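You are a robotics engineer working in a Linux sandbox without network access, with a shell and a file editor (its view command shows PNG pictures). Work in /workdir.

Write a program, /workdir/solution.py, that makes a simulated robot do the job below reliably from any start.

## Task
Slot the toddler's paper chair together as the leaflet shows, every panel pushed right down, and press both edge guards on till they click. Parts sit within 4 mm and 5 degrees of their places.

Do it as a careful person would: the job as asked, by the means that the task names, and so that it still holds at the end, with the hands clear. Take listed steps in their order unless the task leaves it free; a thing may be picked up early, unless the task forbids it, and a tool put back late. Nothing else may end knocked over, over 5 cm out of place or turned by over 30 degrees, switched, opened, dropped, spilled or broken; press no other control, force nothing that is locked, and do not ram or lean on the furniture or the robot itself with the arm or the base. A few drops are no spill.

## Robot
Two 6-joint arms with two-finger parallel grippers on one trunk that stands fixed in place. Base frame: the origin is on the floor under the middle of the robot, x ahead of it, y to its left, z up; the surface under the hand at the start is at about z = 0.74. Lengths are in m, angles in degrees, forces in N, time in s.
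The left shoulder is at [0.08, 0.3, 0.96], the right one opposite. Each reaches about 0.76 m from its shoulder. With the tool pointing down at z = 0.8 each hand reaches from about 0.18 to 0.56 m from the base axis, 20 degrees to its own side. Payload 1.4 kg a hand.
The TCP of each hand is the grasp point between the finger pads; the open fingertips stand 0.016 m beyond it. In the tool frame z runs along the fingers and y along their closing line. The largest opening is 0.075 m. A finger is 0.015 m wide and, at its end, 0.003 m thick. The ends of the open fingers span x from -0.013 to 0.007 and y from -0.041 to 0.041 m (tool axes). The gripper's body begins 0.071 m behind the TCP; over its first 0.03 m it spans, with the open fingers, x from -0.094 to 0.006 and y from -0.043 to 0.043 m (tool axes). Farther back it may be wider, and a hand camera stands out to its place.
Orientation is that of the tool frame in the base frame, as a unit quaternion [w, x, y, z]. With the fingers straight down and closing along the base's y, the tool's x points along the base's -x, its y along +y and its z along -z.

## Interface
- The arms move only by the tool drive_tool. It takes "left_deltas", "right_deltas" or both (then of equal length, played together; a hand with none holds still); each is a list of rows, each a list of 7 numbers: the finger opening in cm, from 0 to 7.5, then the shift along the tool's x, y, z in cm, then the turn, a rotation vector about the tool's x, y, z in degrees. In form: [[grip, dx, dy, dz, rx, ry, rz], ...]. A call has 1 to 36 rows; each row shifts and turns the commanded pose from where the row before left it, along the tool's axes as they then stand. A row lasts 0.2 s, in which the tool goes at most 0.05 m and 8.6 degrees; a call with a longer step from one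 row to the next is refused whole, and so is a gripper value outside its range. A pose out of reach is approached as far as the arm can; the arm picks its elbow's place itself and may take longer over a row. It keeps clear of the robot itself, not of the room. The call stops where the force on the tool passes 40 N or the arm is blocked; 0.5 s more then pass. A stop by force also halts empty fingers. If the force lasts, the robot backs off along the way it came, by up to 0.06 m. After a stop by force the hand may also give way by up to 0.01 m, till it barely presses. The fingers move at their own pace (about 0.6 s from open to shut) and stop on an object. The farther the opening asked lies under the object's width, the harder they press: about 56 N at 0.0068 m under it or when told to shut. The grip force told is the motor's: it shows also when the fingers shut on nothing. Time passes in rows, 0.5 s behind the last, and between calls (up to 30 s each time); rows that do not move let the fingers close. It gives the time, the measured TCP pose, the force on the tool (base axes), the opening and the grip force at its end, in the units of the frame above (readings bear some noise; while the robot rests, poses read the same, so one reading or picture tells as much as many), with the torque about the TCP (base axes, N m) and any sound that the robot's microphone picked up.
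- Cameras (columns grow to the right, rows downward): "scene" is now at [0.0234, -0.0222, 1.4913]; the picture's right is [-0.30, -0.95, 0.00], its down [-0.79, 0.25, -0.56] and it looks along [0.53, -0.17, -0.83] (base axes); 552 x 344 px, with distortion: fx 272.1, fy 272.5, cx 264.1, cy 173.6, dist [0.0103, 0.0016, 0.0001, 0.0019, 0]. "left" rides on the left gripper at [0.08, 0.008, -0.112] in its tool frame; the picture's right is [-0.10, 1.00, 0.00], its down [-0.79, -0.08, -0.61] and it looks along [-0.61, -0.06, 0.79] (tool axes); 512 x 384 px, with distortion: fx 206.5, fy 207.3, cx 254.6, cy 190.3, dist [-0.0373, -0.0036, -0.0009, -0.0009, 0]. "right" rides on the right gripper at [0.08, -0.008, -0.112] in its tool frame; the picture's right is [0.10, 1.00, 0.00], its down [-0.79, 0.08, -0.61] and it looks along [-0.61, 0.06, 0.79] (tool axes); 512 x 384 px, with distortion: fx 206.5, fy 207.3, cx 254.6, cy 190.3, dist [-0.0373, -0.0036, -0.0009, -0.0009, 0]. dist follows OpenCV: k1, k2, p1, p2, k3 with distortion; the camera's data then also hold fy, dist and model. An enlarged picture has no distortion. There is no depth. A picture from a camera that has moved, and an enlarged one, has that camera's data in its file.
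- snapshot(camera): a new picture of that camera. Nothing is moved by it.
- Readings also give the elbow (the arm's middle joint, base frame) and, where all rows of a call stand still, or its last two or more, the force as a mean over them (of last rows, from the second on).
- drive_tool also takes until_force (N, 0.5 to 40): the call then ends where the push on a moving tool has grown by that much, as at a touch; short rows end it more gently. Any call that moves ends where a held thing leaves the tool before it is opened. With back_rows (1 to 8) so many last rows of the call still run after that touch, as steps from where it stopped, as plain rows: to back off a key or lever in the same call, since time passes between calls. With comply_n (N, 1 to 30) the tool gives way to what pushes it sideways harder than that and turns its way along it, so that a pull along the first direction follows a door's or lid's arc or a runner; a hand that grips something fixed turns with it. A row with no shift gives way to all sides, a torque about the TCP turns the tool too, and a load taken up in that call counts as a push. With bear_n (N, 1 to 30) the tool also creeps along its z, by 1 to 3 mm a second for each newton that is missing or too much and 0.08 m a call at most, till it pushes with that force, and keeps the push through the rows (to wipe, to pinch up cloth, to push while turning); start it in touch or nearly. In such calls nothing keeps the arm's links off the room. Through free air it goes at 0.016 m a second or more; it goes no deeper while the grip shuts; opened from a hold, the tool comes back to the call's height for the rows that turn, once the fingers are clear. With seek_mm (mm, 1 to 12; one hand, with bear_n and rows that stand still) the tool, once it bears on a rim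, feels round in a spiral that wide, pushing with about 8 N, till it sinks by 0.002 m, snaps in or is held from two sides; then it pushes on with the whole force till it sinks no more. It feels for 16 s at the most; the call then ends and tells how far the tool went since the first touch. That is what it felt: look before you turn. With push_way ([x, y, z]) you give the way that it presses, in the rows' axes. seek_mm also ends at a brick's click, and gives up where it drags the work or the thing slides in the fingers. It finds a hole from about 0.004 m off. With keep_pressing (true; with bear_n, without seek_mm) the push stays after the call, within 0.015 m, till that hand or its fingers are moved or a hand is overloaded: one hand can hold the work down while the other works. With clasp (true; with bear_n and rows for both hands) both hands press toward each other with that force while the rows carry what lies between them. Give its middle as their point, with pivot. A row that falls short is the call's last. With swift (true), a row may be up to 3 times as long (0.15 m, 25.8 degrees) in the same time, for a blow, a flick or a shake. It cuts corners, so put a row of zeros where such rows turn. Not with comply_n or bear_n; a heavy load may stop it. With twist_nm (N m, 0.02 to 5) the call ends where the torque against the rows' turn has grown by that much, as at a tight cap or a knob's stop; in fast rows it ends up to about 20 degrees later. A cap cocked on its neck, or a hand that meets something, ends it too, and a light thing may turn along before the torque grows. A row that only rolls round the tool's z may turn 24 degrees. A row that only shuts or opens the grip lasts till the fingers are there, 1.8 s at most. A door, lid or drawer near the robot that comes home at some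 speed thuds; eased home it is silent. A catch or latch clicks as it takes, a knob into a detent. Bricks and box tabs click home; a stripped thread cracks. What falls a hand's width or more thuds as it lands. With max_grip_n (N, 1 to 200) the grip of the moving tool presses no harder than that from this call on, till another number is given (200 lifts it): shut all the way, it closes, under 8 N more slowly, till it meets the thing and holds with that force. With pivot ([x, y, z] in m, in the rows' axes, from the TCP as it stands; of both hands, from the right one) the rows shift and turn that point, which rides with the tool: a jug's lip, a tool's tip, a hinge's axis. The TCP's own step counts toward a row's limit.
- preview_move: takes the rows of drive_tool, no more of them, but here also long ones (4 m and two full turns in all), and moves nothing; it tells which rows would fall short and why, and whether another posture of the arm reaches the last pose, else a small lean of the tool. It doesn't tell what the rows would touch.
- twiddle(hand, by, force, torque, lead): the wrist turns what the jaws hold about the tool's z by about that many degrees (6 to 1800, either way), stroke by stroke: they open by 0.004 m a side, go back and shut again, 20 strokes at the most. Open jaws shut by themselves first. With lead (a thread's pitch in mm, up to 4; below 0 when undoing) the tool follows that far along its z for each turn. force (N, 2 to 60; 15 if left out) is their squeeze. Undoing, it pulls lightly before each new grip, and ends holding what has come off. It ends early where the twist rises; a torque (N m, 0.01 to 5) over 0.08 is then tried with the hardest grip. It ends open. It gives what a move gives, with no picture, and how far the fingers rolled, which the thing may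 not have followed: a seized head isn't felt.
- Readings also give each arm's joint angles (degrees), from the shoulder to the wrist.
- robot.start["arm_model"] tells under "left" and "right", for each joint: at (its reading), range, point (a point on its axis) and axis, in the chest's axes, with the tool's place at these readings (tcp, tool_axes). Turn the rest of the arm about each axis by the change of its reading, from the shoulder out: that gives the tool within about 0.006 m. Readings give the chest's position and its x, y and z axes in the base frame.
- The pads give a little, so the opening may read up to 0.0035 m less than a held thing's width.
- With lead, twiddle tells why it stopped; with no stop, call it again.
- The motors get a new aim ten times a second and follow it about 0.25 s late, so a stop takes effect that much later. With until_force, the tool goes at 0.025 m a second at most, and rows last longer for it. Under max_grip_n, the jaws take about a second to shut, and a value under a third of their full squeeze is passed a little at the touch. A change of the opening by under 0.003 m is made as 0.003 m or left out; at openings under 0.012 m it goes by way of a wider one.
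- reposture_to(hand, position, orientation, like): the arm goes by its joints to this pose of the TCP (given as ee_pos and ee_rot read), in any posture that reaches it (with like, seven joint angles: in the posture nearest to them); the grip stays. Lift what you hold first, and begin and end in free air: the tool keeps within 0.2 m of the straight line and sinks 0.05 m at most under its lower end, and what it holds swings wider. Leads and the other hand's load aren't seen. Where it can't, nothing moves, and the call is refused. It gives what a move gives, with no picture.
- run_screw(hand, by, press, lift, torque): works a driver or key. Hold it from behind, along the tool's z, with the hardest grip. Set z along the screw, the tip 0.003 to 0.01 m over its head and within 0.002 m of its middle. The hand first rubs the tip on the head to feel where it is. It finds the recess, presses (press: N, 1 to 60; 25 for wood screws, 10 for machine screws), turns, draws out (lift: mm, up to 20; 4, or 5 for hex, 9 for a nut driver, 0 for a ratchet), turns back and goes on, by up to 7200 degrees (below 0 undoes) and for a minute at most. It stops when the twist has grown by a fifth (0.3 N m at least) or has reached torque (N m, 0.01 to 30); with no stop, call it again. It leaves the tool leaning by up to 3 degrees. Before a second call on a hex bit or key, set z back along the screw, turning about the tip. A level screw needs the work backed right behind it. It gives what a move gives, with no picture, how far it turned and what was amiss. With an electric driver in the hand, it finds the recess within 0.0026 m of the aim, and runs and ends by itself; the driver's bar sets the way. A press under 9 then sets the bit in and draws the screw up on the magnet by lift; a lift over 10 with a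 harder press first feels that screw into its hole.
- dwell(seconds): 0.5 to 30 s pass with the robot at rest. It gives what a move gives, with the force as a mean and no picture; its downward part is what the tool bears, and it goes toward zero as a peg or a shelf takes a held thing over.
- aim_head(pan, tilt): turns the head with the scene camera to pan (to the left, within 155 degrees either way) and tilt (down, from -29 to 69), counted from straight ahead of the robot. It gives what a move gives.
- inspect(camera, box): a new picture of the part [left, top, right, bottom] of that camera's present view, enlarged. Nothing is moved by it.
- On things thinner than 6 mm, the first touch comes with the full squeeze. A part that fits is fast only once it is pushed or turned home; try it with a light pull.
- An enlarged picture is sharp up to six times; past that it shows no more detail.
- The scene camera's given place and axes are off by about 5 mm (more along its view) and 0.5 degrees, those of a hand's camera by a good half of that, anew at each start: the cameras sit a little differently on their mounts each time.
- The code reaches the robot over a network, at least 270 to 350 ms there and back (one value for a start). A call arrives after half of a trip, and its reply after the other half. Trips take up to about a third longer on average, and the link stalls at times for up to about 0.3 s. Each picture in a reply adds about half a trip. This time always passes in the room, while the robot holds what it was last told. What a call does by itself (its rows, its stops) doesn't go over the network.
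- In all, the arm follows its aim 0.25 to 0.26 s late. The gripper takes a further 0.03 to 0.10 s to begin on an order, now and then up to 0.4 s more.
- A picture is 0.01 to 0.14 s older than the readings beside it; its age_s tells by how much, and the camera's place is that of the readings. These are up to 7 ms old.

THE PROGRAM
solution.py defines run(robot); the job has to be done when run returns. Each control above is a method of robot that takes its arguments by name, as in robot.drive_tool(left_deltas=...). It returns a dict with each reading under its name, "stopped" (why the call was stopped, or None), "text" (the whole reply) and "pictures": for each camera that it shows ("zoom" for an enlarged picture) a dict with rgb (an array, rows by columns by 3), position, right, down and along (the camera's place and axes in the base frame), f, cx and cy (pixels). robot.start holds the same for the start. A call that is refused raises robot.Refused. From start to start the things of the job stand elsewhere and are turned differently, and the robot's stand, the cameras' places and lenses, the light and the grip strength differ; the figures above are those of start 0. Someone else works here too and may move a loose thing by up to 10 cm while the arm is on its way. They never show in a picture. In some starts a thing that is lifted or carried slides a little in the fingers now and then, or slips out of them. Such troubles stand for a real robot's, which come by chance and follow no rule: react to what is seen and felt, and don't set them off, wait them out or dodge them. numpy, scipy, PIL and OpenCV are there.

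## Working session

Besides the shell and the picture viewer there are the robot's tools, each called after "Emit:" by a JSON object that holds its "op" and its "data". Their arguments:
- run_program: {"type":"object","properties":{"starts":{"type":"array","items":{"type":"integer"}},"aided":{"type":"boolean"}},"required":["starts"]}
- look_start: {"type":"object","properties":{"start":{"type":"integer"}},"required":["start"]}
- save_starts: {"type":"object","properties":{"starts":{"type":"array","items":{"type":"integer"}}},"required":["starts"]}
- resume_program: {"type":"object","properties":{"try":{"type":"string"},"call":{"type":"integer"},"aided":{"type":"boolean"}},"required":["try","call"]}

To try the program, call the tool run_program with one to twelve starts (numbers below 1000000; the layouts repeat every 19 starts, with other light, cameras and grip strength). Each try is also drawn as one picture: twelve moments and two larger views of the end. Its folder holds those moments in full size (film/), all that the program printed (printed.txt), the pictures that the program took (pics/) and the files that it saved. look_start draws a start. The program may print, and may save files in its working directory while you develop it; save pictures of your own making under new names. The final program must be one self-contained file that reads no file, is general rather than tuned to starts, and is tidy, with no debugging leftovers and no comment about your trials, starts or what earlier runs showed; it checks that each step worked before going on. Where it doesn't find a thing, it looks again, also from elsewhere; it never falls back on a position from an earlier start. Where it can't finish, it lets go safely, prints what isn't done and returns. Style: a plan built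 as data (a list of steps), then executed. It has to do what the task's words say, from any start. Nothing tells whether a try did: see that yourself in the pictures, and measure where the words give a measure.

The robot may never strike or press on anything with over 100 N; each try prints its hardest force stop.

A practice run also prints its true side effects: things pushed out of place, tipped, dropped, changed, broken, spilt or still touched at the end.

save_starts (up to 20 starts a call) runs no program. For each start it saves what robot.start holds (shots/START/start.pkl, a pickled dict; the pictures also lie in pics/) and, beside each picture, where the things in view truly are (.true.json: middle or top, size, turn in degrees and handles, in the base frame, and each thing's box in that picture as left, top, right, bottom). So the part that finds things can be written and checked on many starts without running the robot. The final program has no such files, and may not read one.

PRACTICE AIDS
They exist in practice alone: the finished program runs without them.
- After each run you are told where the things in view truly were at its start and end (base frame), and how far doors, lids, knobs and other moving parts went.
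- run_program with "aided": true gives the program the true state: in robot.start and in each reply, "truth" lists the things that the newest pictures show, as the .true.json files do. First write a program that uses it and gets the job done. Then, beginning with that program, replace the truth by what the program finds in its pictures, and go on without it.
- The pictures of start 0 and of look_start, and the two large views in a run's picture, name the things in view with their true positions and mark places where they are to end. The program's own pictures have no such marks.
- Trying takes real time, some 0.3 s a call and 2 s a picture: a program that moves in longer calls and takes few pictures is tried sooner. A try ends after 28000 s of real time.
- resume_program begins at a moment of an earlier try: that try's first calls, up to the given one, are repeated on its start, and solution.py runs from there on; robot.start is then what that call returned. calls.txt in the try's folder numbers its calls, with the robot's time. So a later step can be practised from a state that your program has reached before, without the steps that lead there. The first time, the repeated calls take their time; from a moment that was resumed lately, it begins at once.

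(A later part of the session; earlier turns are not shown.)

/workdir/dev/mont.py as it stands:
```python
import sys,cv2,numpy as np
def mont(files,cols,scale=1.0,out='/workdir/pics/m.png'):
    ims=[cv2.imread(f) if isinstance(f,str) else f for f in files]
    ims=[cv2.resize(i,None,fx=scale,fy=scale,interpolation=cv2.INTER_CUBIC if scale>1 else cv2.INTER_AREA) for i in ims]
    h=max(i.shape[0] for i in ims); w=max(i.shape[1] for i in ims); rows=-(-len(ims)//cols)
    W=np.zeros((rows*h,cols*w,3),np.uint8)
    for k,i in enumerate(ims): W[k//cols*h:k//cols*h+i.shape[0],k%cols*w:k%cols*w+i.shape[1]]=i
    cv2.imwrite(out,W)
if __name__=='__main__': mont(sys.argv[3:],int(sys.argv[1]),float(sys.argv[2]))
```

```bash
cd /workdir/dev; cat src/60_cell.py
```

```text
# ---------------------------------------------------------------- what stands where

HEAD_AIMS = (0, 53), (8, 58), (-6, 50)
ON_TABLE = spread([2, 2, 0.3], [0.05, 0.05, 0.4])
IN_HAND = spread([3, 2, 3], [0.6, 2.5, 0.6]), spread([3, 2, 3], [2.2, 2.5, 1])  # thin things, wide things
GUARD_IN_HAND = spread([2, 2, 0.5], [1.2, 0.6, 0.6])  # in the camera's axes; it cannot tell so small a thing's distance
TABLE = Body("table", Shape([((-300, 1500), (-1500, 1500), (640, 740))]), np.eye(4))
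TRUNK = Body("trunk", Shape([((-300, 170), (-450, 450), (640, 862)), ((-300, 10), (-70, 70), (640, 1600)),
                             ((-300, 80), (-110, 110), (1400, 1600))]), np.eye(4))
RACK = [("rear bar", BAR, 0, -119, "brown"), ("front bar", BAR, 0, -85, "brown"),  # panels in the stand's axes
        ("right rib", RIB, 40, -51, "brown"), ("middle rib", RIB, 40, -17, "brown"), ("left rib", RIB, 40, 17, "brown"),
        ("yellow slat", SLAT, 0, 51, "yellow"), ("green slat", SLAT, 0, 85, "green"), ("red slat", SLAT, 0, 119, "red")]
SHAPES = {"channel": CHANNEL, **{name: shape for name, shape, *_ in RACK}}


class Cell:
    """The robot and everything on its table."""

    def __init__(self, robot):
        self.robot, self.reading = robot, dict(robot.start)
        self.left, self.right = self.hands = Hand(self, "left"), Hand(self, "right")
        self.head_fix, self.wide, self.edge = np.eye(4), None, 0.0
        self.frame = Body("frame", FRAME, shift(Z * TABLE_TOP))
        self.stand = Body("stand", STAND, shift(Z * TABLE_TOP), "grey")
        self.things = [self.frame, self.stand, *self.racked()]
        self.beyond, self.lost = [], []

    def call(self, control, **arguments):
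        try:
            reply = getattr(self.robot, control)(**arguments)
        except self.robot.Refused as refusal:
            raise Trouble(f"{control} was refused: {refusal}") from None
        self.reading.update(reply)
        for hand in self.hands:
            if hand.load:
                hand.load.T = hand.where() @ hand.hold
                if hand.load.shape is GUARD and any(sound in str(reply.get("heard")) for sound in ("snap", "click")):
                    hand.command = hand.read() if reply["stopped"] else hand.command
                    raise Clicked("a guard clicked on")
                if hand.tells("opening") < hand.width - 3.5 * MM:
                    part, part.on, hand.load, hand.command = hand.load, None, None, hand.read()
                    raise Trouble(f"the {part.name} slipped out of the {hand.side} hand")
        return reply

    def racked(self):
        """The panels as the stand holds them."""
        return [Body(name, shape, self.stand.T @ shift([x * MM, y * MM, PLATE * MM - shape.hull[0, 2]]), colour,
                     self.stand) for name, shape, x, y, colour in RACK]

    def waiting(self, name):
        """The parts of this name that are not in the chair yet."""
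        parts = [body for body in self.things if body.name == name and body.on is not self.frame]
        if not parts:
            raise Missing(f"the {name} is not found")
        return parts

    def placed(self, name, place):
        """The part of this name that was let go at a place in the chair, if there is one."""
        return next((part for part in self.group(self.frame) if part.name == name
                     and np.linalg.norm((part.T - self.frame.T @ place)[:2, 3]) < 0.02), None)

    def group(self, body):
        return [body] + [part for part in self.things if part.on is body]

    def put(self, body, T):
        """Notes a new pose for a body and all that is slotted into it."""
        Freedom(self.group(body), body.T, ON_TABLE).move_to(T)

    def holder(self):
        return next((hand for hand in self.hands if hand.load), None)

    def other(self, hand):
        return self.right if hand is self.left else self.left

    def fixtures(self, but=None):
        return [TABLE, TRUNK, *self.beyond, *(body for body in self.things if body is not but)]

    def obstacles(self, hand):
        return self.fixtures(hand.load) + self.other(hand).bodies()

    def make_way(self, hand):
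        """Parks the other hand."""
        self.other(hand).park()

    # ------------------------------------------------------------ pictures

    def head_view(self, points=None):
        """The scene camera's picture, enlarged on these points if any are given."""
        if points is None:
            picture = self.call("snapshot", camera="scene")["pictures"]["scene"]
        else:
            picture = self.call("inspect", camera="scene", box=self.wide.box_round(points, 6))["pictures"]["zoom"]
        return View(picture, camera_pose(picture) @ self.head_fix, self.left.bodies() + self.right.bodies())

    def hand_view(self, hand, points=None):
        if points is None:
            picture = self.call("snapshot", camera=hand.side)["pictures"][hand.side]
        else:
            box = hand.camera.box_round(apply(inverse(hand.where()), points), 2.5)
            picture = self.call("inspect", camera=hand.side, box=box)["pictures"]["zoom"]
        covers = hand.bodies()[:1] + self.other(hand).bodies()
        return View(picture, hand.where() @ hand.camera.T, covers)

    def observe(self, hand, points, loose=(), detail=None, apart=None):
        """Corrects the places of a hand, its load and the things around from new pictures, and returns these.

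        The scene camera is enlarged on points, the hand's on detail. loose pairs parts with how far they may be off;
        apart is a part that is left out of it.
        """
        near = [self.hand_view(hand)] + ([] if detail is None else [self.hand_view(hand, detail)])
        views = near + [self.head_view(points)]
        known = [b for b in self.things if b is not apart]
        standing = [b for b in known if b.on is not hand]
        tool = Body("tool", None, hand.where())
        held = [hand.load] if hand.load else []
        freedoms = [Freedom(self.group(b), b.T, ON_TABLE) for b in standing if not b.on]
        for freedom in freedoms[:2]:
            members = [b for b in freedom.members if b is not apart]
            if agreement(views[-1:], members, self.things)[1] > 100:
                share = match(freedom, views[-1:], members, self.things, (0.9, 4), 0.68)
                if share < (0.55 if members[1:] else 0.45) + 0.12 * (np.linalg.norm(freedom.gone[:2]) > 0.012):
                    raise Unclear(f"the {members[0].name} is not where it was")
        doubt = hand.offsets.doubt(tool.T)
        riding = [tool, *near, *(view.covers[0] for view in near), *held]
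        freedoms.append(Freedom(riding, tool.T, spread(3 + 5 * doubt, 0.9 + 1.4 * doubt)))
        match(freedoms[-1], near, standing, self.things, (1, 1.6, 2.6), 0.66)
        singles = [Freedom([part], part.T, sigma) for part, sigma in loose]
        for single in singles:
            match(single, views, single.members, self.things, (1, 2.5), 0.66)
        plain = agreement(views[-1:], held, self.things)[1] > 45
        for part in held:
            if part.shape is GUARD:
                singles.append(Freedom([part], pose(near[0].T[:3, :3], part.T[:3, 3]), GUARD_IN_HAND))
            else:
                singles.append(Freedom([part], tool.T, IN_HAND[hand.width > 0.02]))
            match(singles[-1], views, held, self.things, (0.4 if plain else 0.1, 1, 2.5), 0.8 if plain else 0.5)
        covariances = refine(freedoms + singles, views, known, self.things, (3, 3, 2, 2, 2, 2))
        share, count = agreement(near, standing, self.things)
        if share > 0.52 and count >= 20:
            hand.offsets.learn(hand.joints(), tool.T, covariances[len(freedoms) - 1])
        elif count >= 100:
            raise Unclear(f"the {hand.side} hand's camera does not show what it should")
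        if held and not plain:  # as far as the tool's fit is not believed, its load goes back with it
            unlearnt = twist(tool.T, hand.where())
            size = max(np.linalg.norm(unlearnt * [1, 1, 1, 0.1, 0.1, 0.1]), 1.5 * MM)
            Freedom(held, tool.T, None).move(unlearnt * (1 - 1.5 * MM / size))
        self.note_holds()
        return views

    def note_holds(self):
        for hand in self.hands:
            if hand.load:
                hand.hold = inverse(hand.where()) @ hand.load.T

    def measure(self, hand, part, sigma, points, detail, guesses=(np.eye(4),)):
        """Fits a part to the pictures of an idle hand and of the head, from each of some guesses in its own axes.

        Returns the share of its edges that agree.
        """
        views, fits = self.observe(hand, points, (), detail, part), []
        for part.T in part.T @ np.array(guesses):
            share = match(Freedom([part], part.T, sigma), views, [part], self.things, (0.3, 1, 1.8), 0.8)
            if part.shape is SLAT:
                slide(views[-1], part, self.things)
                share = match(Freedom([part], part.T, sigma), views, [part], self.things, (0.3,), 0.8)
            fits.append((share, part.T))
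        print("   guesses", np.round([share for share, _ in fits], 2))  # dev
        share, part.T = max(fits, key=lambda fit: fit[0])
        self.note_holds()
        print("   measured", round(share, 2), ["%.2f/%d" % agreement([v], [part], self.things) for v in views])  # dev
        return share

    # ------------------------------------------------------------ finding things

    def find(self, body, xs, ys, yaws):
        """Finds the frame or the stand, with all that is slotted into it. Returns the view that shows it."""
        group, home, fits = self.group(body), body.T, []
        swept = itertools.islice(sweep(self.wide, group, xs, ys, heading(home) + yaws * DEG), 4)
        for T in itertools.chain([home] if self.beyond else [], swept):
            self.put(body, T)
            view = self.head_view(np.vstack([member.corners() for member in group]))
            before, fine = view.T, Freedom(group, body.T, spread([6, 6, 0.1], [0.01, 0.01, 1.5]))
            search(fine, [view], group)
            refine([fine, Freedom([view], view.T, self.head_spread())], [view], group)
            fits.append((agreement([view], group, self.things if self.beyond else group)[0], body.T, view))
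            print("   found", body.name, round(fits[-1][0], 2))  # dev
            view.T = before
            self.put(body, home)
            if fits[-1][0] > 0.73:
                break
        share, T, view = max(fits, key=lambda fit: fit[0], default=(0, None, None))
        if share > 0.55:
            self.put(body, T)
            return view
        if self.beyond and group == [self.stand]:
            return self.head_view(body.corners())
        raise Unclear(f"the {body.name} is not found")

    def head_spread(self):
        return spread([4, 4, 7], 0.4) * (0.1 if self.beyond else 1)

    def find_furniture(self):
        """Finds frame and stand, and levels the scene camera by them."""
        views = [self.find(self.frame, np.arange(0.28, 0.7, 0.008), np.arange(-0.28, 0.3, 0.008),
                           np.arange(-42, 43, 3))]
        views.append(self.find(self.stand, np.arange(0.26, 0.7, 0.01), self.frame.T[1, 3] + np.arange(0.22, 0.5, 0.006),
                               np.arange(-27, 28, 3)))
        before = views[0].T
        freedoms = [Freedom(self.group(body), body.T, spread([8, 8, 0.1], [0.01, 0.01, 1.5]))
                    for body in (self.frame, self.stand)]
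        freedoms.append(Freedom(views, before, self.head_spread()))
        refine(freedoms, views, self.group(self.frame) + self.group(self.stand), reaches=(7, 6, 5, 4, 3, 2, 2, 2))
        self.head_fix, self.wide.T = (moved(T, twist(before, views[0].T)) for T in (self.head_fix, self.wide.T))

    def missing(self, name):
        return sum(step.part == name for step in PLAN) - sum(body.name == name for body in self.things)

    def find_channels(self):
        """Finds the channels that still lie to the right of the frame."""
        probe = Body("channel", CHANNEL, shift(Z * (TABLE_TOP + PLATE * MM - CHANNEL.hull[0, 2])))
        top = np.array(list(itertools.product(np.linspace(-135, 135, 10), (-15, 0, 15), [26.5]))) * MM
        self.wide.blank("brown", self.things, probe.corners()[:, 2].max())
        xs, ys = np.arange(0.24, 0.7, 0.008), np.arange(-0.75, self.frame.T[1, 3] - 0.1, 0.005)
        places = sweep(self.wide, [probe], xs, ys, np.arange(-45, 46, 3) * DEG, self.things[:], top)
        found = []
        for T in itertools.islice((T for T in places if overlap(Body("channel", CHANNEL, T), found) < 0.3), 10):
            channel = Body("channel", CHANNEL, T)
            view = self.head_view(channel.corners())
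            freedom = Freedom([channel], T @ shift(Z * CHANNEL.hull[1, 2]), spread([6, 5, 2], [5, 0.4, 2]))
            search(freedom, [view], [channel], self.things, 900)
            refine([freedom], [view], [channel], self.things)
            if 0.5 < agreement([view], [channel], self.things)[0] < 0.9:
                gain, fitted = best_side_up(channel, [view], self.things)
                channel = fitted if gain > 30 else channel
            print("   channel", channel.T[:3, 3].round(3), "%.2f/%d" % agreement([view], [channel], self.things), "%.2f/%d" % agreement([view], [channel], self.things, True))  # dev
            share = agreement([view], [channel], self.things)[0]
            if overlap(channel, found) < 0.05 and share > (0.68 if self.lost else 0.6):
                found.append(channel)
                self.things.append(channel)
            if not self.missing("channel"):
                break

    def look_from_aside(self, part):
        """Pictures of a part that is not among the known things yet, by the head and the nearer empty hand."""
        spot, views = apply(inverse(self.frame.T), part.T[:3, 3]), None
        hand = self.other(self.holder()) if self.holder() else self.left if spot[1] > -0.03 else self.right
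        self.things.append(part)
        with contextlib.suppress(Trouble):
            post_watcher(self, hand, spot, self.things, 0.8)
            views = self.observe(hand, part.corners(), apart=part)
        with contextlib.suppress(Trouble):
            hand.park()
        self.things.remove(part)
        if not views:
            self.find_furniture()
        return views or [self.head_view(part.corners())]

    def find_fallen(self, part, scatter):
        """Looks round where a part was lost, and then closely at the likeliest place."""
        places = [self.frame.T @ step.place for step in PLAN if step.part == part.name]
        slots = places + [body.T for body in self.racked() if body.name == part.name]
        views = [self.head_view(cube_round(np.r_[part.T[:2, 3], 0.8], np.r_[0.13 + scatter, 0.13 + scatter, 0.04]))]
        gain, probe = best_fit(part, slots + fallen_poses(part, views, self.things, scatter), views, self.things)
        print("   glimpsed", part.name, round(gain), probe and probe.T[:3, 3].round(3))  # dev
        if gain > 4 or scatter > 0.1:
            if gain <= 4:
                probe = Body(part.name, part.shape, pose(Z * heading(part.T), [*part.T[:2, 3], 0.8]), part.colour)
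            views = self.look_from_aside(probe)
            poses = fallen_poses(probe, views, self.things, 0.025 if gain > 4 else 0.07, 30000)
            gain, probe = best_fit(part, [probe.T, *slots, *poses], views, self.things)
        if gain > 4:
            gain, probe = best_side_up(probe, views, self.things)
        if gain > 8:
            print("   fallen", part.name, round(gain), "%.2f/%d" % agreement(views, [probe], self.things), probe.T[:3, 3].round(3), round(heading(probe.T) / DEG), probe.T[2, :3].round(2))  # dev
            near = [0.008, 0.008, 0.02 if part.shape is SLAT else 0.01]
            if probe.T[2, 2] > 0.95 and any((abs(twist(T, probe.T)[:3]) < near).all() for T in places):
                probe.on = self.frame
            self.things.append(probe)

    def survey(self):
        """With both arms parked: finds everything that is not in a hand, with the head turned otherwise if need be."""
        self.lost += [body for body in self.things if not body.on and body.name in SHAPES]
        for aim, scatter in zip(HEAD_AIMS, (0.07, 0.11, 0.2)):
            self.call("aim_head", pan=aim[0], tilt=aim[1])
            self.wide = self.head_view()
            self.things = [b for b in self.things if b.on or b in (self.frame, self.stand)]
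            try:
                self.find_furniture()
            except Unclear:
                if aim == HEAD_AIMS[-1]:
                    raise
                continue
            if self.missing("channel"):
                self.find_channels()
            for part in self.lost:
                if self.missing(part.name) and overlap(part, [b for b in self.things if b.name == part.name]) < 0.5:
                    self.find_fallen(part, scatter)
            if not any(map(self.missing, SHAPES)):
                self.lost = []
                break
        if not self.beyond:
            self.beyond, self.edge = self.unknown_ground(), self.table_edge()

    def table_edge(self):
        """How far ahead the table begins: where the colour sets in that it has between the frame's sides."""
        inner = apply(self.frame.T, [(x, y, 0) for x in np.linspace(-0.13, -0.02, 9)
                                     for y in np.linspace(-0.06, 0.06, 9)])
        xs = np.arange(0.1, self.frame.corners()[:, 0].min() + 0.02, 0.002)
        strip = np.array([[(x, y, TABLE_TOP) for y in np.arange(-0.4, 0.4, 0.01)] for x in xs])
        table, hues = (np.diff(self.wide.at(self.wide.tones, points)) for points in (inner, strip))
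        alike = (np.linalg.norm(hues - np.median(table, axis=0), axis=2) < 0.08).mean(1)
        rises = np.convolve(alike, np.repeat((1, -1), 8) / 8, "valid")
        return xs[8 + rises.argmax()] if rises.max() > 0.3 else TRUNK.shape.hull[1, 0]

    def unknown_ground(self):
        """Boxes that keep the arms from whatever else stands behind the channels or left of the stand."""
        back = max(channel.corners()[:, 0].max() for channel in self.waiting("channel")) / MM + 30
        side, left = (f(b.corners()[:, 1]) / MM for f, b in ((np.min, self.frame), (np.max, self.stand)))
        return [Body("beyond", Shape([box]), np.eye(4)) for box in (((back, 1200), (-900, side - 30), (740, 1010)),
                                                                  ((100, 1200), (left + 50, 1200), (740, 870)))]

    def open_view(self):
        """Raises both hands and swings them out of the scene camera's way."""
        rows = {}
        for hand in self.hands:
            raised = hand.arm.solve(shift(Z * 0.12) @ hand.command)[0][0]
            rows[hand.side + "_deltas"] = hand.rows(hand.paced([hand.aim(), raised, PARKED]))
        length = max(map(len, rows.values()))
        self.call("drive_tool", **{k: r + [[r[-1][0], 0, 0, 0, 0, 0, 0]] * (length - len(r)) for k, r in rows.items()})
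        for hand in self.hands:
            hand.align_camera()
```

```bash
cd /workdir/dev; cat t3.py; cat dv.py | head -90; sed -n 286,325p ../runs/024_start170/notes.txt | cut -c1-200
```

```text
from dv import *
ims=[]
for a in sys.argv[2:]:
    r,n=a.split(':'); t0=time.process_time(); cell,hand,views=refit(r,int(n)); print(round(time.process_time()-t0,1))
    ims+=[draw(v,cell.things,s=float(sys.argv[1])) for v in views]
mont(ims,2 if float(sys.argv[1])>1.1 else 4)
import glob,pickle,sys,time,json,os
import numpy as np,cv2
np.set_printoptions(precision=3,suppress=True,linewidth=170)
for f in sorted(glob.glob('/workdir/dev/src/[1-9]*.py')): exec(compile(open(f).read(),f,'exec'))
from mont import mont
def load(n): return pickle.load(open('/workdir/runs/'+n+'.pkl','rb'))
def camT(p): return pose(Rotation.from_matrix(np.array([p['right'],p['down'],p['along']]).T).as_matrix(),p['position'])
def draw(view,bodies,others=(),s=2,gain=1.3,reach=3):
    im=cv2.resize(np.clip(view.rgb[...,::-1]*gain,0,255).astype('u1'),None,fx=s,fy=s,interpolation=cv2.INTER_CUBIC)
    for b in bodies:
        i=seen_edges(view,b,[*bodies,*others])
        if not len(i): continue
        _,_,off,w=edge_offsets(view,b,i,reach)
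        A=view.project(apply(b.T,(b.shape.middle-.6*b.shape.half)[i])); B=view.project(apply(b.T,(b.shape.middle+.6*b.shape.half)[i]))
        for a,c,o,k in zip(A,B,off,w):
            cv2.line(im,tuple((((a+.5)*s-.5)*16).astype(int).tolist()),tuple((((c+.5)*s-.5)*16).astype(int).tolist()),(0,255,0) if abs(o)<1.1 and k>.25 else (0,0,255),1,cv2.LINE_AA,4)
    return im
def tpose(t,dyaw=0,z=None):
    c=list(t['centre']); c[2]=c[2] if z is None else z
    return pose([0,0,(t['yaw']+dyaw)*DEG],c)

exec(compile(open('/workdir/dev/devwrap.py').read(),'devwrap','exec'))
Cell.observe=_observe0
loads=_loads; tw=_tw
def obs(run,n):
    """cell, hand, views, (args, kwargs) as they were before that fit"""
    return _loads(open('/workdir/runs/%s/obs%03d.pkl'%(run,n),'rb').read())
def refit(run,n):
    cell,hand,views,(a,k)=obs(run,n); it=iter(views); cell.hand_view=cell.head_view=lambda *a,**k:next(it)
    T0=hand.where()
    try: cell.observe(hand,*a,**k)
    except Trouble as t: print(t)
    print(run,n,tw(twist(T0,hand.where())),[np.round(agreement([v],[b for b in cell.things if b.on is not hand],cell.things),2) for v in views])
    return cell,hand,views
def logs(run):
    f=open('/workdir/runs/%s/log.pkl'%run,'rb'); o=[]
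    while True:
        try: o.append(pickle.load(f))
        except EOFError: return o
obs 561 r hand -6.2 5.4 -3.9 0.3 0.0 -0.0 | hold  | all 0.72/1345 0.87/302 part 0.84/83 0.00/0 | fr -0.2 -0.3
obs 566 r hand -0.2 0.8 -0.4 0.0 0.0 -0.0 | hold  | all 0.66/1283 0.87/294 part 0.79/61 0.00/0 | fr 0.0 0.0 -
   watch left [  0. 257. 130.] [ 24.  24.  45.  55.  50. -85.] 6.2 20
obs 577 r hand -3.9 0.4 -9.7 -1.0 0.2 -0.1 | hold 0.5 -0.4 -1.1 -0.2 -0.4 -0.0 | all 0.87/114 0.79/178 part 0.17/48 0.00/0 | fr 0.2 0.6 -
guard: the guard is not where it was
   found frame 0.9
   found stand 0.9
   move right None [-0.115 -0.09   0.169] 160 [0. 0. 1.]
obs 589 r hand -0.2 -5.3 -5.2 0.9 0.2 0.4 | hold -0.1 -0.3 0.7 -0.2 0.0 -0.0 | all 0.66/740 0.96/143 part 0.78/51 0.00/0 | fr -0.2 0.0 
obs 593 r hand 0.5 1.6 -1.3 -0.3 0.0 -0.0 | hold -0.2 0.1 -0.1 0.0 0.0 0.0 | all 0.63/694 0.98/122 part 0.71/52 0.00/0 | fr -0.0 0.0 
   found frame 0.89
   found stand 0.9
   fits [0.89 0.75 0.65 0.59]
   guard 0.89 [0.344 0.34  0.758] 179 [0. 0. 1.]
   fits [0.93 0.69 0.57 0.46]
   guard 0.93 [ 0.298 -0.076  0.908] 161 [0. 0. 1.]
   move right (0.013, array([-0.87,  0.  , -0.5 ]), np.float64(0.0)) [ 0.132 -0.12   0.341] -180 [0. 0. 1.]
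obs 608 r hand -1.0 -0.1 0.3 0.1 -0.0 0.2 | hold  | all 0.73/820 1.00/62 part 0.79/80 0.00/0 | fr -0.3 0.0 
obs 613 r hand 0.2 0.0 0.1 0.0 -0.1 0.0 | hold  | all 0.65/776 0.99/79 part 0.82/60 0.00/0 | fr 0.0 0.1 -
   watch left [  0. 257. 130.] [ 24.  24.  46.  55.  50. -85.] 6.2 20
obs 624 r hand -1.2 -0.5 -1.2 -0.0 0.6 0.0 | hold 0.6 -0.5 -1.0 -0.2 -0.5 0.0 | all 0.81/155 0.82/192 part 0.49/49 0.00/0 | fr -0.1 0.1 
obs 627 l hand 1.1 -3.2 -0.7 0.5 0.2 -0.2 | hold  | all 0.73/573 0.81/189 part 0.03/35 0.00/0 | fr 0.1 0.0 0
   guesses [0.95]
   measured 0.95 ['0.94/18', '0.95/21', '0.00/0']
obs 635 r hand -1.0 0.7 1.1 0.0 0.6 -0.0 | hold 0.8 -0.1 -0.6 -0.2 -0.6 -0.0 | all 0.77/194 0.85/182 part 0.67/51 0.00/0 | fr -0.1 0.1 
obs 638 l hand -0.3 -0.1 -0.4 -0.0 -0.1 0.0 | hold  | all 0.74/593 0.81/182 part 0.40/35 0.00/0 | fr -0.1 -0.0
   guesses [1.]
   measured 1.0 ['1.00/14', '1.00/17', '0.00/0']
   lowered 18 [-0.5  1.2 16.7  0.1 -0.1 -0. ]
   lowered 15 [ 0.6 -0.4 15.2  0.2 -0.1  0.1]
   lowered 1 [-1.1 -1.5  8.8 -0.9  1.3  0. ]
   lowered 1 [-0.1 -0.5  2.  -0.3  0.2  0.2]
obs 649 l hand 0.7 -0.7 1.3 0.1 0.0 -0.1 | hold  | all 0.75/583 0.87/212 part 0.45/31 0.00/0 | fr 0.2 -0.1 
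   guesses [0.91]
   measured 0.91 ['1.00/15', '0.83/18', '0.00/0']
   press on [ 0.2 -0.8  0.8 -0.2  0.2  0.2] [0.6, -0.2, -0.6]
   press 27 [ 0.2 -0.8  0.8 -0.2  0.2  0.2] [0.6, -0.2, -0.6]
call 650 drive_tool ['heard: snap']
== checkpoint 14 call 653 clock 1039.1 08:37:09
   #### 15 guard
```

```bash
cd /workdir/dev; python3 t3.py 1.2 024_start170:577 024_start170:676 2>&1 | tail -12
```

```text
024_start170 577 -3.9 0.4 -9.7 -1.0 0.2 -0.1 [array([  0.87, 111.  ]), array([0.67, 3.  ]), array([  0.79, 178.  ])]
0.8
024_start170 676 0.5 -5.3 -0.5 1.3 0.6 0.1 [array([  0.81, 175.  ]), array([ 0.62, 24.  ]), array([  0.79, 208.  ])]
1.0
```

View /workdir/pics/m.png

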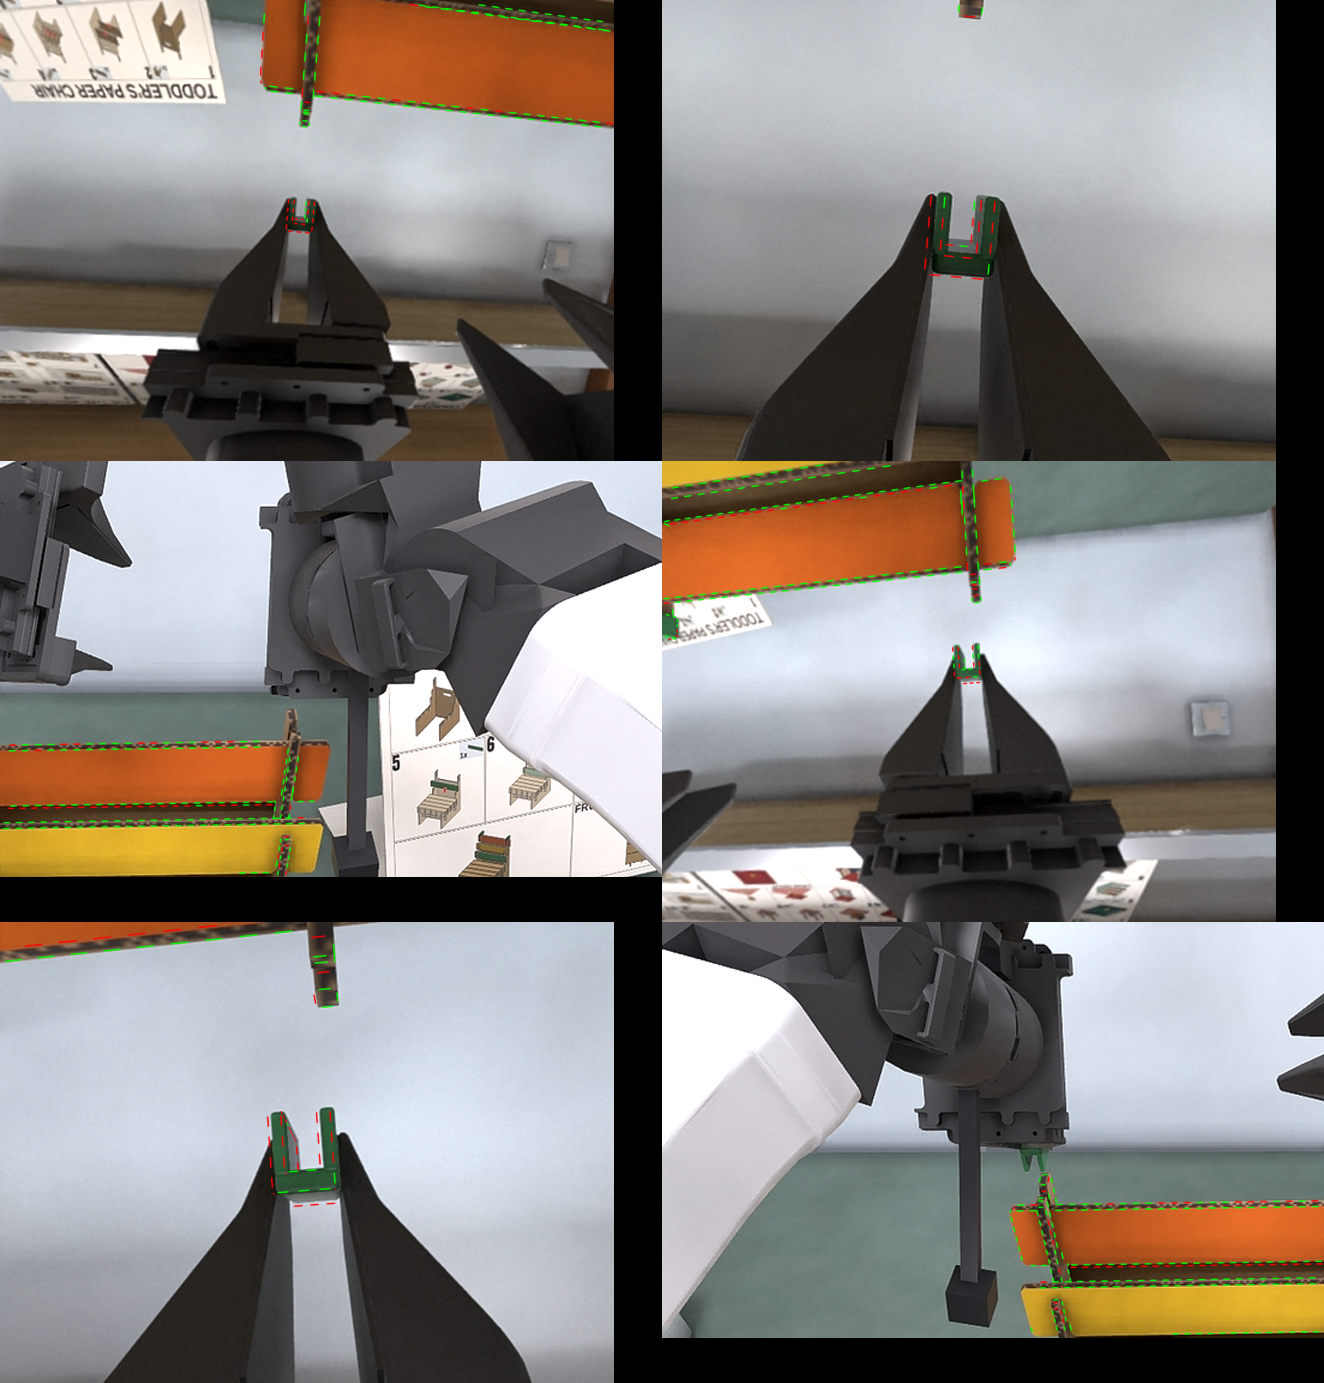

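```bash
cd /workdir; tail -60 runs/024_start152/notes.txt | cut -c1-200; ls runs/024_start152/pics | tail -30; cat dev/src/90_run.py
```

```text
   found frame 0.89
   found stand 0.84
   found frame 0.89
   found stand 0.84
   fits [0.44 0.39 0.26 0.64]
   guard 0.64 [0.37  0.207 0.758] -158 [ 0.  0. -1.]
   fits [0.44 0.39 0.26 0.64]
   guard 0.64 [0.37  0.207 0.758] -158 [ 0.  0. -1.]
   fits [0.44 0.38 0.26 0.64]
   guard 0.64 [0.37  0.207 0.758] -157 [ 0.  0. -1.]
   fits [0.44 0.38 0.31 0.64]
   guard 0.64 [0.369 0.207 0.758] -158 [ 0.  0. -1.]
   fits [0.44 0.38 0.31 0.65]
   guard 0.65 [0.37  0.207 0.758] -158 [ 0.  0. -1.]
   fits [0.44 0.38 0.26 0.63]
   guard 0.63 [0.369 0.207 0.758] -157 [ 0.  0. -1.]
   watch left [  7. 194. 235.] [  12.   17.  102.   33.   50. -110.] 1.5 20
obs 783 l hand 0.1 0.4 -0.7 0.0 -0.0 -0.0 | hold  | all 0.73/702 0.87/1453 part 0.00/0 0.00/0 | fr -0.1 0.1 
   fits [0.44 0.37 0.25 0.6 ]
   guard 0.6 [0.356 0.201 0.758] -159 [ 0.  0. -1.]
   watch right [-149. -236.  346.] [-10.  28.  59.  58.  83. -52.] 4.0 20
obs 788 r hand 0.3 -0.6 -0.2 -0.1 -0.0 0.1 | hold  | all 0.78/608 0.89/1461 part 0.00/0 0.00/0 | fr -0.0 -0.1
   watch left [  1. 185. 197.] [ -1.  41. 100.  37.  24.  31.] 1.0 20
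obs 792 l hand 0.8 0.2 0.7 -0.1 0.1 -0.1 | hold  | all 0.85/734 0.88/1366 part 0.00/0 0.00/0 | fr 0.0 0.1 -
   fits [0.48 0.4  0.4  0.72]
   guard 0.72 [0.367 0.204 0.758] -164 [ 0.  0. -1.]
   watch right [  -3. -164.  272.] [  -5.   -7.  120.   46.   56. -111.] 1.4 20
obs 797 r hand 0.6 1.0 -0.4 -0.2 0.3 0.2 | hold  | all 0.81/800 0.88/1461 part 0.00/0 0.00/0 | fr -0.0 -0.1
guard: the guard is not found
   found frame 0.89
   found stand 0.84
   found frame 0.89
   found stand 0.83
   fits [0.44 0.39 0.27 0.64]
   guard 0.64 [0.369 0.207 0.758] -158 [ 0.  0. -1.]
   fits [0.44 0.38 0.26 0.63]
   guard 0.63 [0.369 0.207 0.758] -158 [ 0.  0. -1.]
   fits [0.44 0.39 0.26 0.64]
   guard 0.64 [0.369 0.207 0.758] -158 [ 0.  0. -1.]
   fits [0.43 0.38 0.26 0.64]
   guard 0.64 [0.369 0.207 0.758] -158 [ 0.  0. -1.]
   fits [0.44 0.38 0.26 0.64]
   guard 0.64 [0.369 0.207 0.758] -158 [ 0.  0. -1.]
   fits [0.44 0.38 0.26 0.64]
   guard 0.64 [0.369 0.207 0.758] -157 [ 0.  0. -1.]
   watch left [  7. 194. 235.] [  12.   17.  103.   33.   50. -110.] 1.5 20
obs 816 l hand -0.4 0.4 -0.6 0.0 -0.0 0.1 | hold  | all 0.75/701 0.88/1453 part 0.00/0 0.00/0 | fr -0.1 0.1 
   fits [0.44 0.36 0.24 0.6 ]
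   guard 0.6 [0.355 0.201 0.758] -157 [ 0.  0. -1.]
   watch right [-149. -236.  346.] [-10.  28.  59.  58.  83. -52.] 4.0 20
obs 821 r hand 0.4 -0.2 -0.1 0.0 0.1 0.1 | hold  | all 0.79/607 0.89/1461 part 0.00/0 0.00/0 | fr -0.0 -0.1
   watch left [  1. 185. 197.] [ -1.  41. 100.  37.  24.  31.] 1.0 20
obs 825 l hand -0.4 -0.2 -1.0 0.0 -0.2 -0.0 | hold  | all 0.85/735 0.88/1364 part 0.00/0 0.00/0 | fr 0.0 0.1 -
   fits [0.48 0.4  0.4  0.71]
   guard 0.71 [0.367 0.204 0.758] -163 [ 0.  0. -1.]
   watch right [  -3. -164.  272.] [  -5.   -7.  120.   46.   56. -111.] 1.4 20
obs 830 r hand 0.5 0.0 -0.3 0.0 0.1 0.1 | hold  | all 0.80/802 0.88/1461 part 0.00/0 0.00/0 | fr -0.0 -0.0
guard: the guard is not found
Not done: guard, whole chair
TRUE in place 13 worst 2.1 ; off: [' guard [-11 302  25] 16 151']
867_zoom.json
867_zoom.png
868_zoom.json
868_zoom.png
869_zoom.json
869_zoom.png
870_zoom.json
870_zoom.png
872_left.json
872_left.png
873_zoom.json
873_zoom.png
874_zoom.json
874_zoom.png
877_right.json
877_right.png
878_zoom.json
878_zoom.png
881_left.json
881_left.png
882_zoom.json
882_zoom.png
883_zoom.json
883_zoom.png
886_right.json
886_right.png
887_zoom.json
887_zoom.png
889_scene.json
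889_scene.png
# ---------------------------------------------------------------- the plan

def still_there(cell, step):
    """Whether the scene camera shows the part of a step in its place; the seat hides bars and ribs."""
    part = cell.placed(step.part, step.place)
    if not part or part.shape in (BAR, RIB):
        return bool(part)
    probe, others = Body(part.name, part.shape, part.T), [body for body in cell.things if body is not part]
    view = cell.head_view(part.corners())
    share = match(Freedom([probe], probe.T, spread([1, 1, 2], 0.6)), [view], [probe], others, (0.3, 1), 0.8)
    print("   checked", step.part, round(share, 2), (twist(part.T, probe.T) * [1e3, 1e3, 1e3, 57, 57, 57]).round(1))  # dev
    if share < 0.45 and part.shape is GUARD:
        part.on = None
    return share > 0.45 and height_off(cell, probe, step.place) < 3.2 * MM


def check_chair(cell, *_):
    """With the hands clear, looks every part over, and sees to one that is not in its place any more."""
    for hand in cell.hands:
        hand.park()
    cell.survey()
    for step in PLAN:
        if step.place is not None and not still_there(cell, step):
            step.do(cell, step.part, step.place)
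            step_back(cell)


Step = collections.namedtuple("Step", "part do place")
TRIES = 5
MISHAPS = Trouble, Clicked, ValueError, IndexError  # the latter two come from searches that find nothing
PLAN = [
    Step("frame", place_frame, None),
    Step("rear bar", slot_in, in_chair(BAR_X[1], 0, 109, 90)),
    Step("frame", place_frame, None),
    Step("front bar", slot_in, in_chair(BAR_X[0], 0, 109, 90)),
    Step("right rib", slot_in, in_chair(-33.5, RIB_Y[0], 119)),
    Step("middle rib", slot_in, in_chair(-33.5, RIB_Y[1], 119)),
    Step("left rib", slot_in, in_chair(-33.5, RIB_Y[2], 119)),
    *(Step("channel", slot_in, in_chair(x, 0, 133.5, 90)) for x in CHANNEL_X),
    *(Step(f"{colour} slat", slot_slat, in_chair(x, 0, foot + 10, -90))
      for colour, x, foot in zip(("green", "yellow", "red"), SLAT_X, SLAT_FOOT)),
    *(Step("guard", put_guard_on, in_chair(131.5, y, 340.5)) for y in (-SIDE_Y, SIDE_Y)),
    Step("whole chair", check_chair, None),
]


def shed(cell, hand):
    """Lowers and lets go a part that slipped and was caught again in some unknown way."""
    poses = np.array([raised(hand.where(), -depth) for depth in np.arange(0, 0.2, 0.01)])
    free = np.cumprod(hand.ease((poses, 0.075, cell.obstacles(hand))) > 10).sum()
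    hand.straight(poses[max(0, free - 2)], until_force=8)
    hand.grip(0.075)


def step_back(cell):
    """Takes the hands out of the way: upward, but backward from astride a slat."""
    for hand in cell.hands:
        if not hand.load and not hand.opening and hand.tells("opening") > 3 * MM and hand.grip(0) > 3 * MM:
            shed(cell, hand)
        if not hand.parked() and hand.watching is None:
            with contextlib.suppress(Trouble):
                if abs(hand.where()[2, 1]) > 0.7 and not hand.load:
                    hand.withdraw(-0.05 * hand.where()[:3, 2], until_force=20)
                else:
                    hand.rise(0.06, until_force=20)
    first, second = sorted(cell.hands, key=lambda hand: hand.watching is None)
    with contextlib.suppress(Trouble):
        first.park()
    second.park()
    first.park()


def set_aside(cell, hand):
    """Puts what a hand still holds down on a free part of the table."""
    part = hand.load
    xs, ys = np.arange(cell.edge + 0.1, 0.62, 0.04), np.arange(-0.6, 0.6, 0.04)
    places = np.array([pose(Z * yaw * DEG, [x, y, 0]) @ pose(rest[:3, :3])
                       for rest, x, y, yaw in itertools.product((RESTS[0], part.T), xs, ys, range(0, 360, 30))])
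    places[:, 2, 3] = TABLE_TOP + 0.015 - carried(places, part.shape.corners)[..., 2].min(1)
    obstacles, poses = cell.fixtures(part), places @ inverse(hand.hold)
    ease = np.minimum(hand.ease((poses, hand.width + 0.012, obstacles)),
                      clearance(carried(places, part.shape.balls), part.shape.balls[:, 3], obstacles) / MM)
    if ease.max() < 0:
        raise Trouble(f"no free place is found for the {part.name}")
    hand.travel(raised(poses[ease.argmax()], 0.02))
    hand.straight(raised(poses[ease.argmax()], -0.015), until_force=8)
    let_go(hand, None)


def carry_out(cell, step):
    """Does a step; after a trouble, steps back, finds everything anew and tries again."""
    misses = 0
    for attempt in range(TRIES):
        try:
            if attempt:
                step_back(cell)
                cell.survey()
            step.do(cell, step.part, step.place)
            return True
        except MISHAPS as trouble:
            print(f"{step.part}: {trouble}")
            misses += attempt and isinstance(trouble, Missing)
            if misses == 2:
                break
    return False


def give_up(cell, steps):
    for hand in cell.hands:
        with contextlib.suppress(*MISHAPS):
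            step_back(cell)
            if hand.load:
                set_aside(cell, hand)
                step_back(cell)
    print("Not done:", ", ".join(step.part for step in steps))


def run(robot):
    cell = Cell(robot)
    cell.open_view()
    for index, step in enumerate(PLAN):
        if not carry_out(cell, step):
            return give_up(cell, PLAN[index:])
    print("The chair is slotted together and both guards have clicked on.")
```

```bash
cd /workdir/dev; python3 - <<'E'
from dv import *
d='/workdir/runs/024_start152/pics/'
ims=[cv2.imread(d+n+'.png') for n in ('867_zoom','868_zoom','874_zoom','881_left','883_zoom','882_zoom')]
mont(ims,3)
E
cat gd.py 2>/dev/null | head -60; ls t8*.py t9*.py
```

```text
t8.py
t80.py
t81.py
t82.py
t83.py
t84.py
t85.py
t86.py
t87.py
t88.py
t89.py
t9.py
t90.py
t91.py
t92.py
```

View /workdir/pics/m.png

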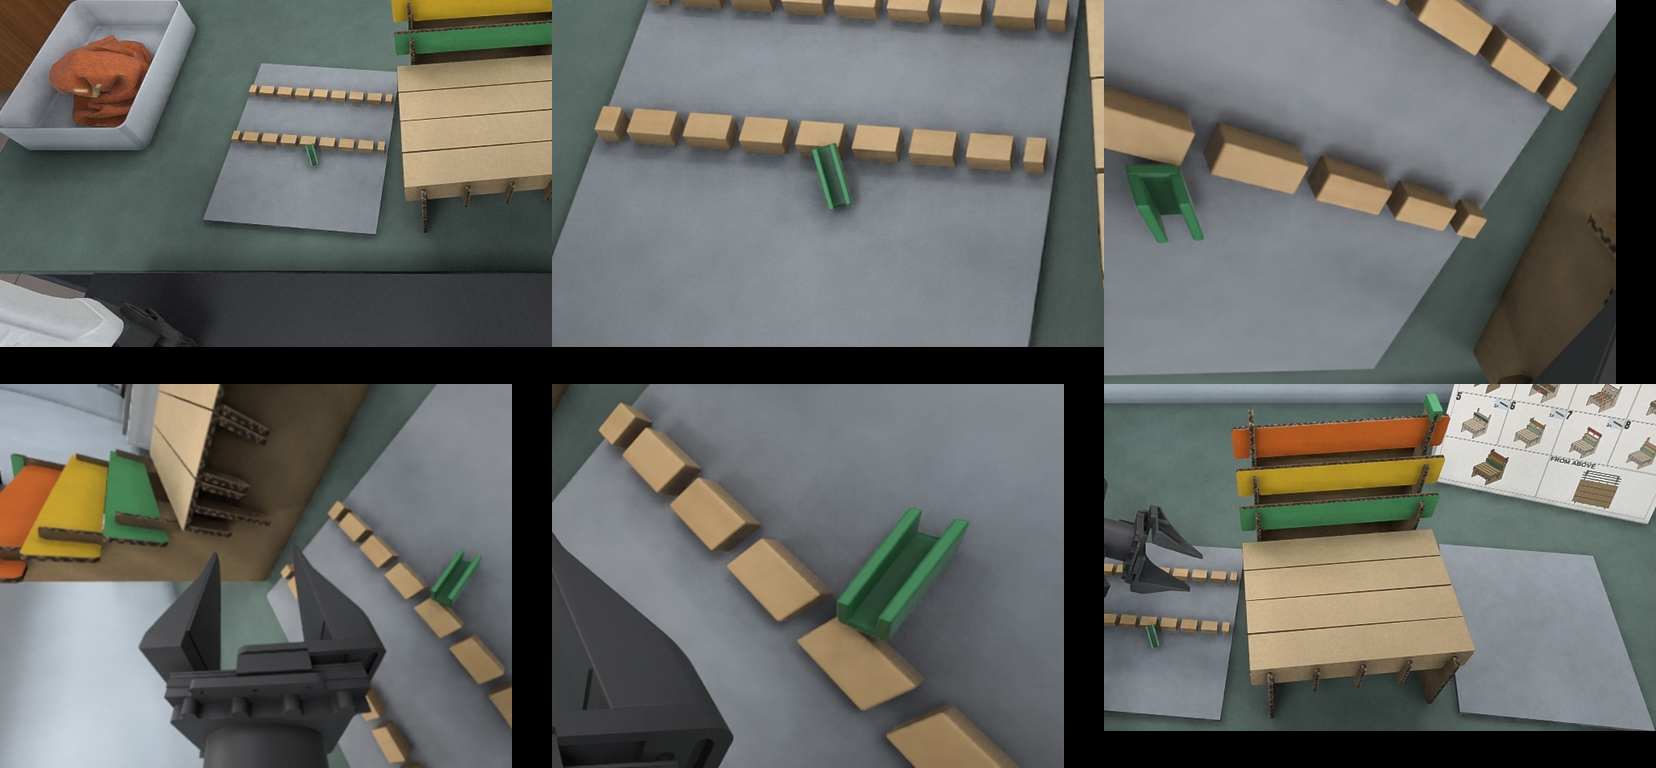

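```bash
cd /workdir/dev; cp -r src src_025pre; cat src/10_base.py | sed -n 1,74p; cat devwrap.py | head -70
```

```text
"""Slots the toddler's paper chair together and presses its two edge guards on.

Every part is found by fitting its outline to pictures of the head and hand cameras.
The same fit tells where a hand and what it holds truly are, and steers them.
"""
import collections
import contextlib
import functools
import itertools

import cv2
import numpy as np
from scipy.linalg import block_diag
from scipy.spatial.transform import Rotation

cv2.setNumThreads(1)

MM = 0.001
DEG = np.pi / 180
X, Y, Z = np.eye(3)


# ---------------------------------------------------------------- poses

def pose(turn=None, at=None):
    """A 4 x 4 pose from a rotation (matrix or vector) and a position."""
    T = np.eye(4)
    if turn is not None:
        turn = np.asarray(turn, float)
        T[:3, :3] = turn if turn.ndim == 2 else cv2.Rodrigues(turn)[0]
    if at is not None:
        T[:3, 3] = at
    return T


def shift(at):
    return pose(None, at)


def inverse(T):
    return pose(T[:3, :3].T, -T[:3, :3].T @ T[:3, 3])


def apply(T, points):
    return np.asarray(points) @ T[:3, :3].T + T[:3, 3]


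def turn_of(T):
    return Rotation.from_matrix(T[:3, :3]).as_rotvec()


def twist(A, B):
    """Shift and turn that lead from pose A to pose B, in the axes of A."""
    D = inverse(A) @ B
    return np.r_[D[:3, 3], turn_of(D)]


def moved(T, step):
    return T @ pose(step[3:], step[:3])


def heading(T):
    return np.arctan2(T[1, 0], T[0, 0])


def unit(v):
    return v / np.maximum(np.linalg.norm(v, axis=-1, keepdims=True), 1e-12)


def spread(shift_mm, turn_deg):
    """Standard deviations of a pose, each given once or per axis."""
    return np.r_[np.broadcast_to(shift_mm, 3) * MM, np.broadcast_to(turn_deg, 3) * DEG]



# ================================================================ DEV ONLY
import pickle as _pk, time as _tm, base64 as _b64, traceback as _tb, sys as _sys, types as _ty, io as _io
_SH = dict(FRAME=FRAME, BAR=BAR, RIB=RIB, SLAT=SLAT, CHANNEL=CHANNEL, GUARD=GUARD, STAND=STAND, CAMERA_BOOM=CAMERA_BOOM)
_CL = {k: v for k, v in list(globals().items()) if isinstance(v, type) and v.__module__ == Body.__module__}
class _P(_pk.Pickler):
    def persistent_id(s, o):
        if isinstance(o, Shape):
            for k, v in _SH.items():
                if o is v: return 'S' + k
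        if isinstance(o, type) and _CL.get(o.__name__) is o: return 'C' + o.__name__
        if isinstance(o, _Rob): return 'R'
    def reducer_override(s, o):
        if type(o) is View:
            d = {k: v for k, v in o.__dict__.items() if k not in ('maps', 'tones', 'rgb')}
            return _blank, (), dict(d, png=cv2.imencode('.png', o.rgb)[1].tobytes())
        return NotImplemented
def _blank(): return View.__new__(View)
def _set(s, d):
    s.__dict__.update(d); s.rgb = cv2.imdecode(np.frombuffer(s.__dict__.pop('png'), 'u1'), 1); s.maps = {}
    s.tones = cv2.GaussianBlur(np.log(s.rgb.astype(np.float32) + 12), (0, 0), 0.8)
View.__setstate__ = _set
_P.persistent_id0 = _P.persistent_id
_P.persistent_id = lambda s, o: 'B' if o is _blank else _P.persistent_id0(s, o)
def _dumps(o):
    f = _io.BytesIO(); _P(f, 4).dump(o); return f.getvalue()
def _loads(b, rob=None):
    u = _pk.Unpickler(_io.BytesIO(b))
    u.persistent_load = lambda k: _blank if k == 'B' else rob if k == 'R' else _SH[k[1:]] if k[0] == 'S' else _CL[k[1:]]
    return u.load()
class _Rob:
    def __init__(s, robot):
        s.robot, s.start, s.Refused, s.n, s.truth, s.log = robot, robot.start, robot.Refused, 0, robot.start.get('truth'), open('log.pkl', 'ab')
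        s.notes = open('notes.txt', 'a')
    def __getattr__(s, name):
        def f(**k):
            s.n += 1
            r = getattr(s.robot, name)(**k)
            if r.get('pictures') and r.get('truth'): s.truth = r['truth']
            c = _DEV.get('cell')
            _pk.dump((s.n, name, k, {a: b for a, b in r.items() if a != 'pictures'}, c and [h.command for h in c.hands]), s.log); s.log.flush()
            if r.get('stopped') or any(w in r.get('text', '').lower() for w in ('sound', 'click', 'thud', 'leant', 'out of reach', 'slid', 'left the', 'heard')) or 'now the measured' in r.get('text', ''):
                _note('call', s.n, name, [l[:200] for l in r['text'].split('\n') if not l.startswith(('left', 'right', 'chest', 'head', 'clock'))])
            return r
        return f
_DEV = {}
_print0 = print
def print(*a, **k):
    if 'rob' not in _DEV: return _print0(*a, **k)
    _note(*a)
    if not str(a[0] if a else '').startswith('   '): _print0(*a, **k)
def _note(*a):
    r = _DEV['rob']; r.notes.write(' '.join(map(str, a)) + '\n'); r.notes.flush()
def _tw(v): return ' '.join('%.1f' % x for x in v * [1e3, 1e3, 1e3, 57.3, 57.3, 57.3])
_observe0 = Cell.observe
def _observe(s, hand, *a, **k):
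    T0, H0, F0 = hand.where(), hand.hold, s.frame.T
    taken = []
    for m in ('hand_view', 'head_view'):
        def g(*a, m=m, **k):
            v = getattr(Cell, m)(s, *a, **k); taken.append(v)
            if m == 'head_view':
                keep = {x: s.__dict__.pop(x) for x in ('hand_view', 'head_view', 'wide')}; rd = s.reading; s.reading = _lite(rd)
                open('obs%03d.pkl' % s.robot.n, 'wb').write(_dumps((s, hand, taken, obs_args)))
                s.__dict__.update(keep); s.reading = rd
            return v
        setattr(s, m, g)
    obs_args = (a, k)
    try:
        return _observe0(s, hand, *a, **k)
```

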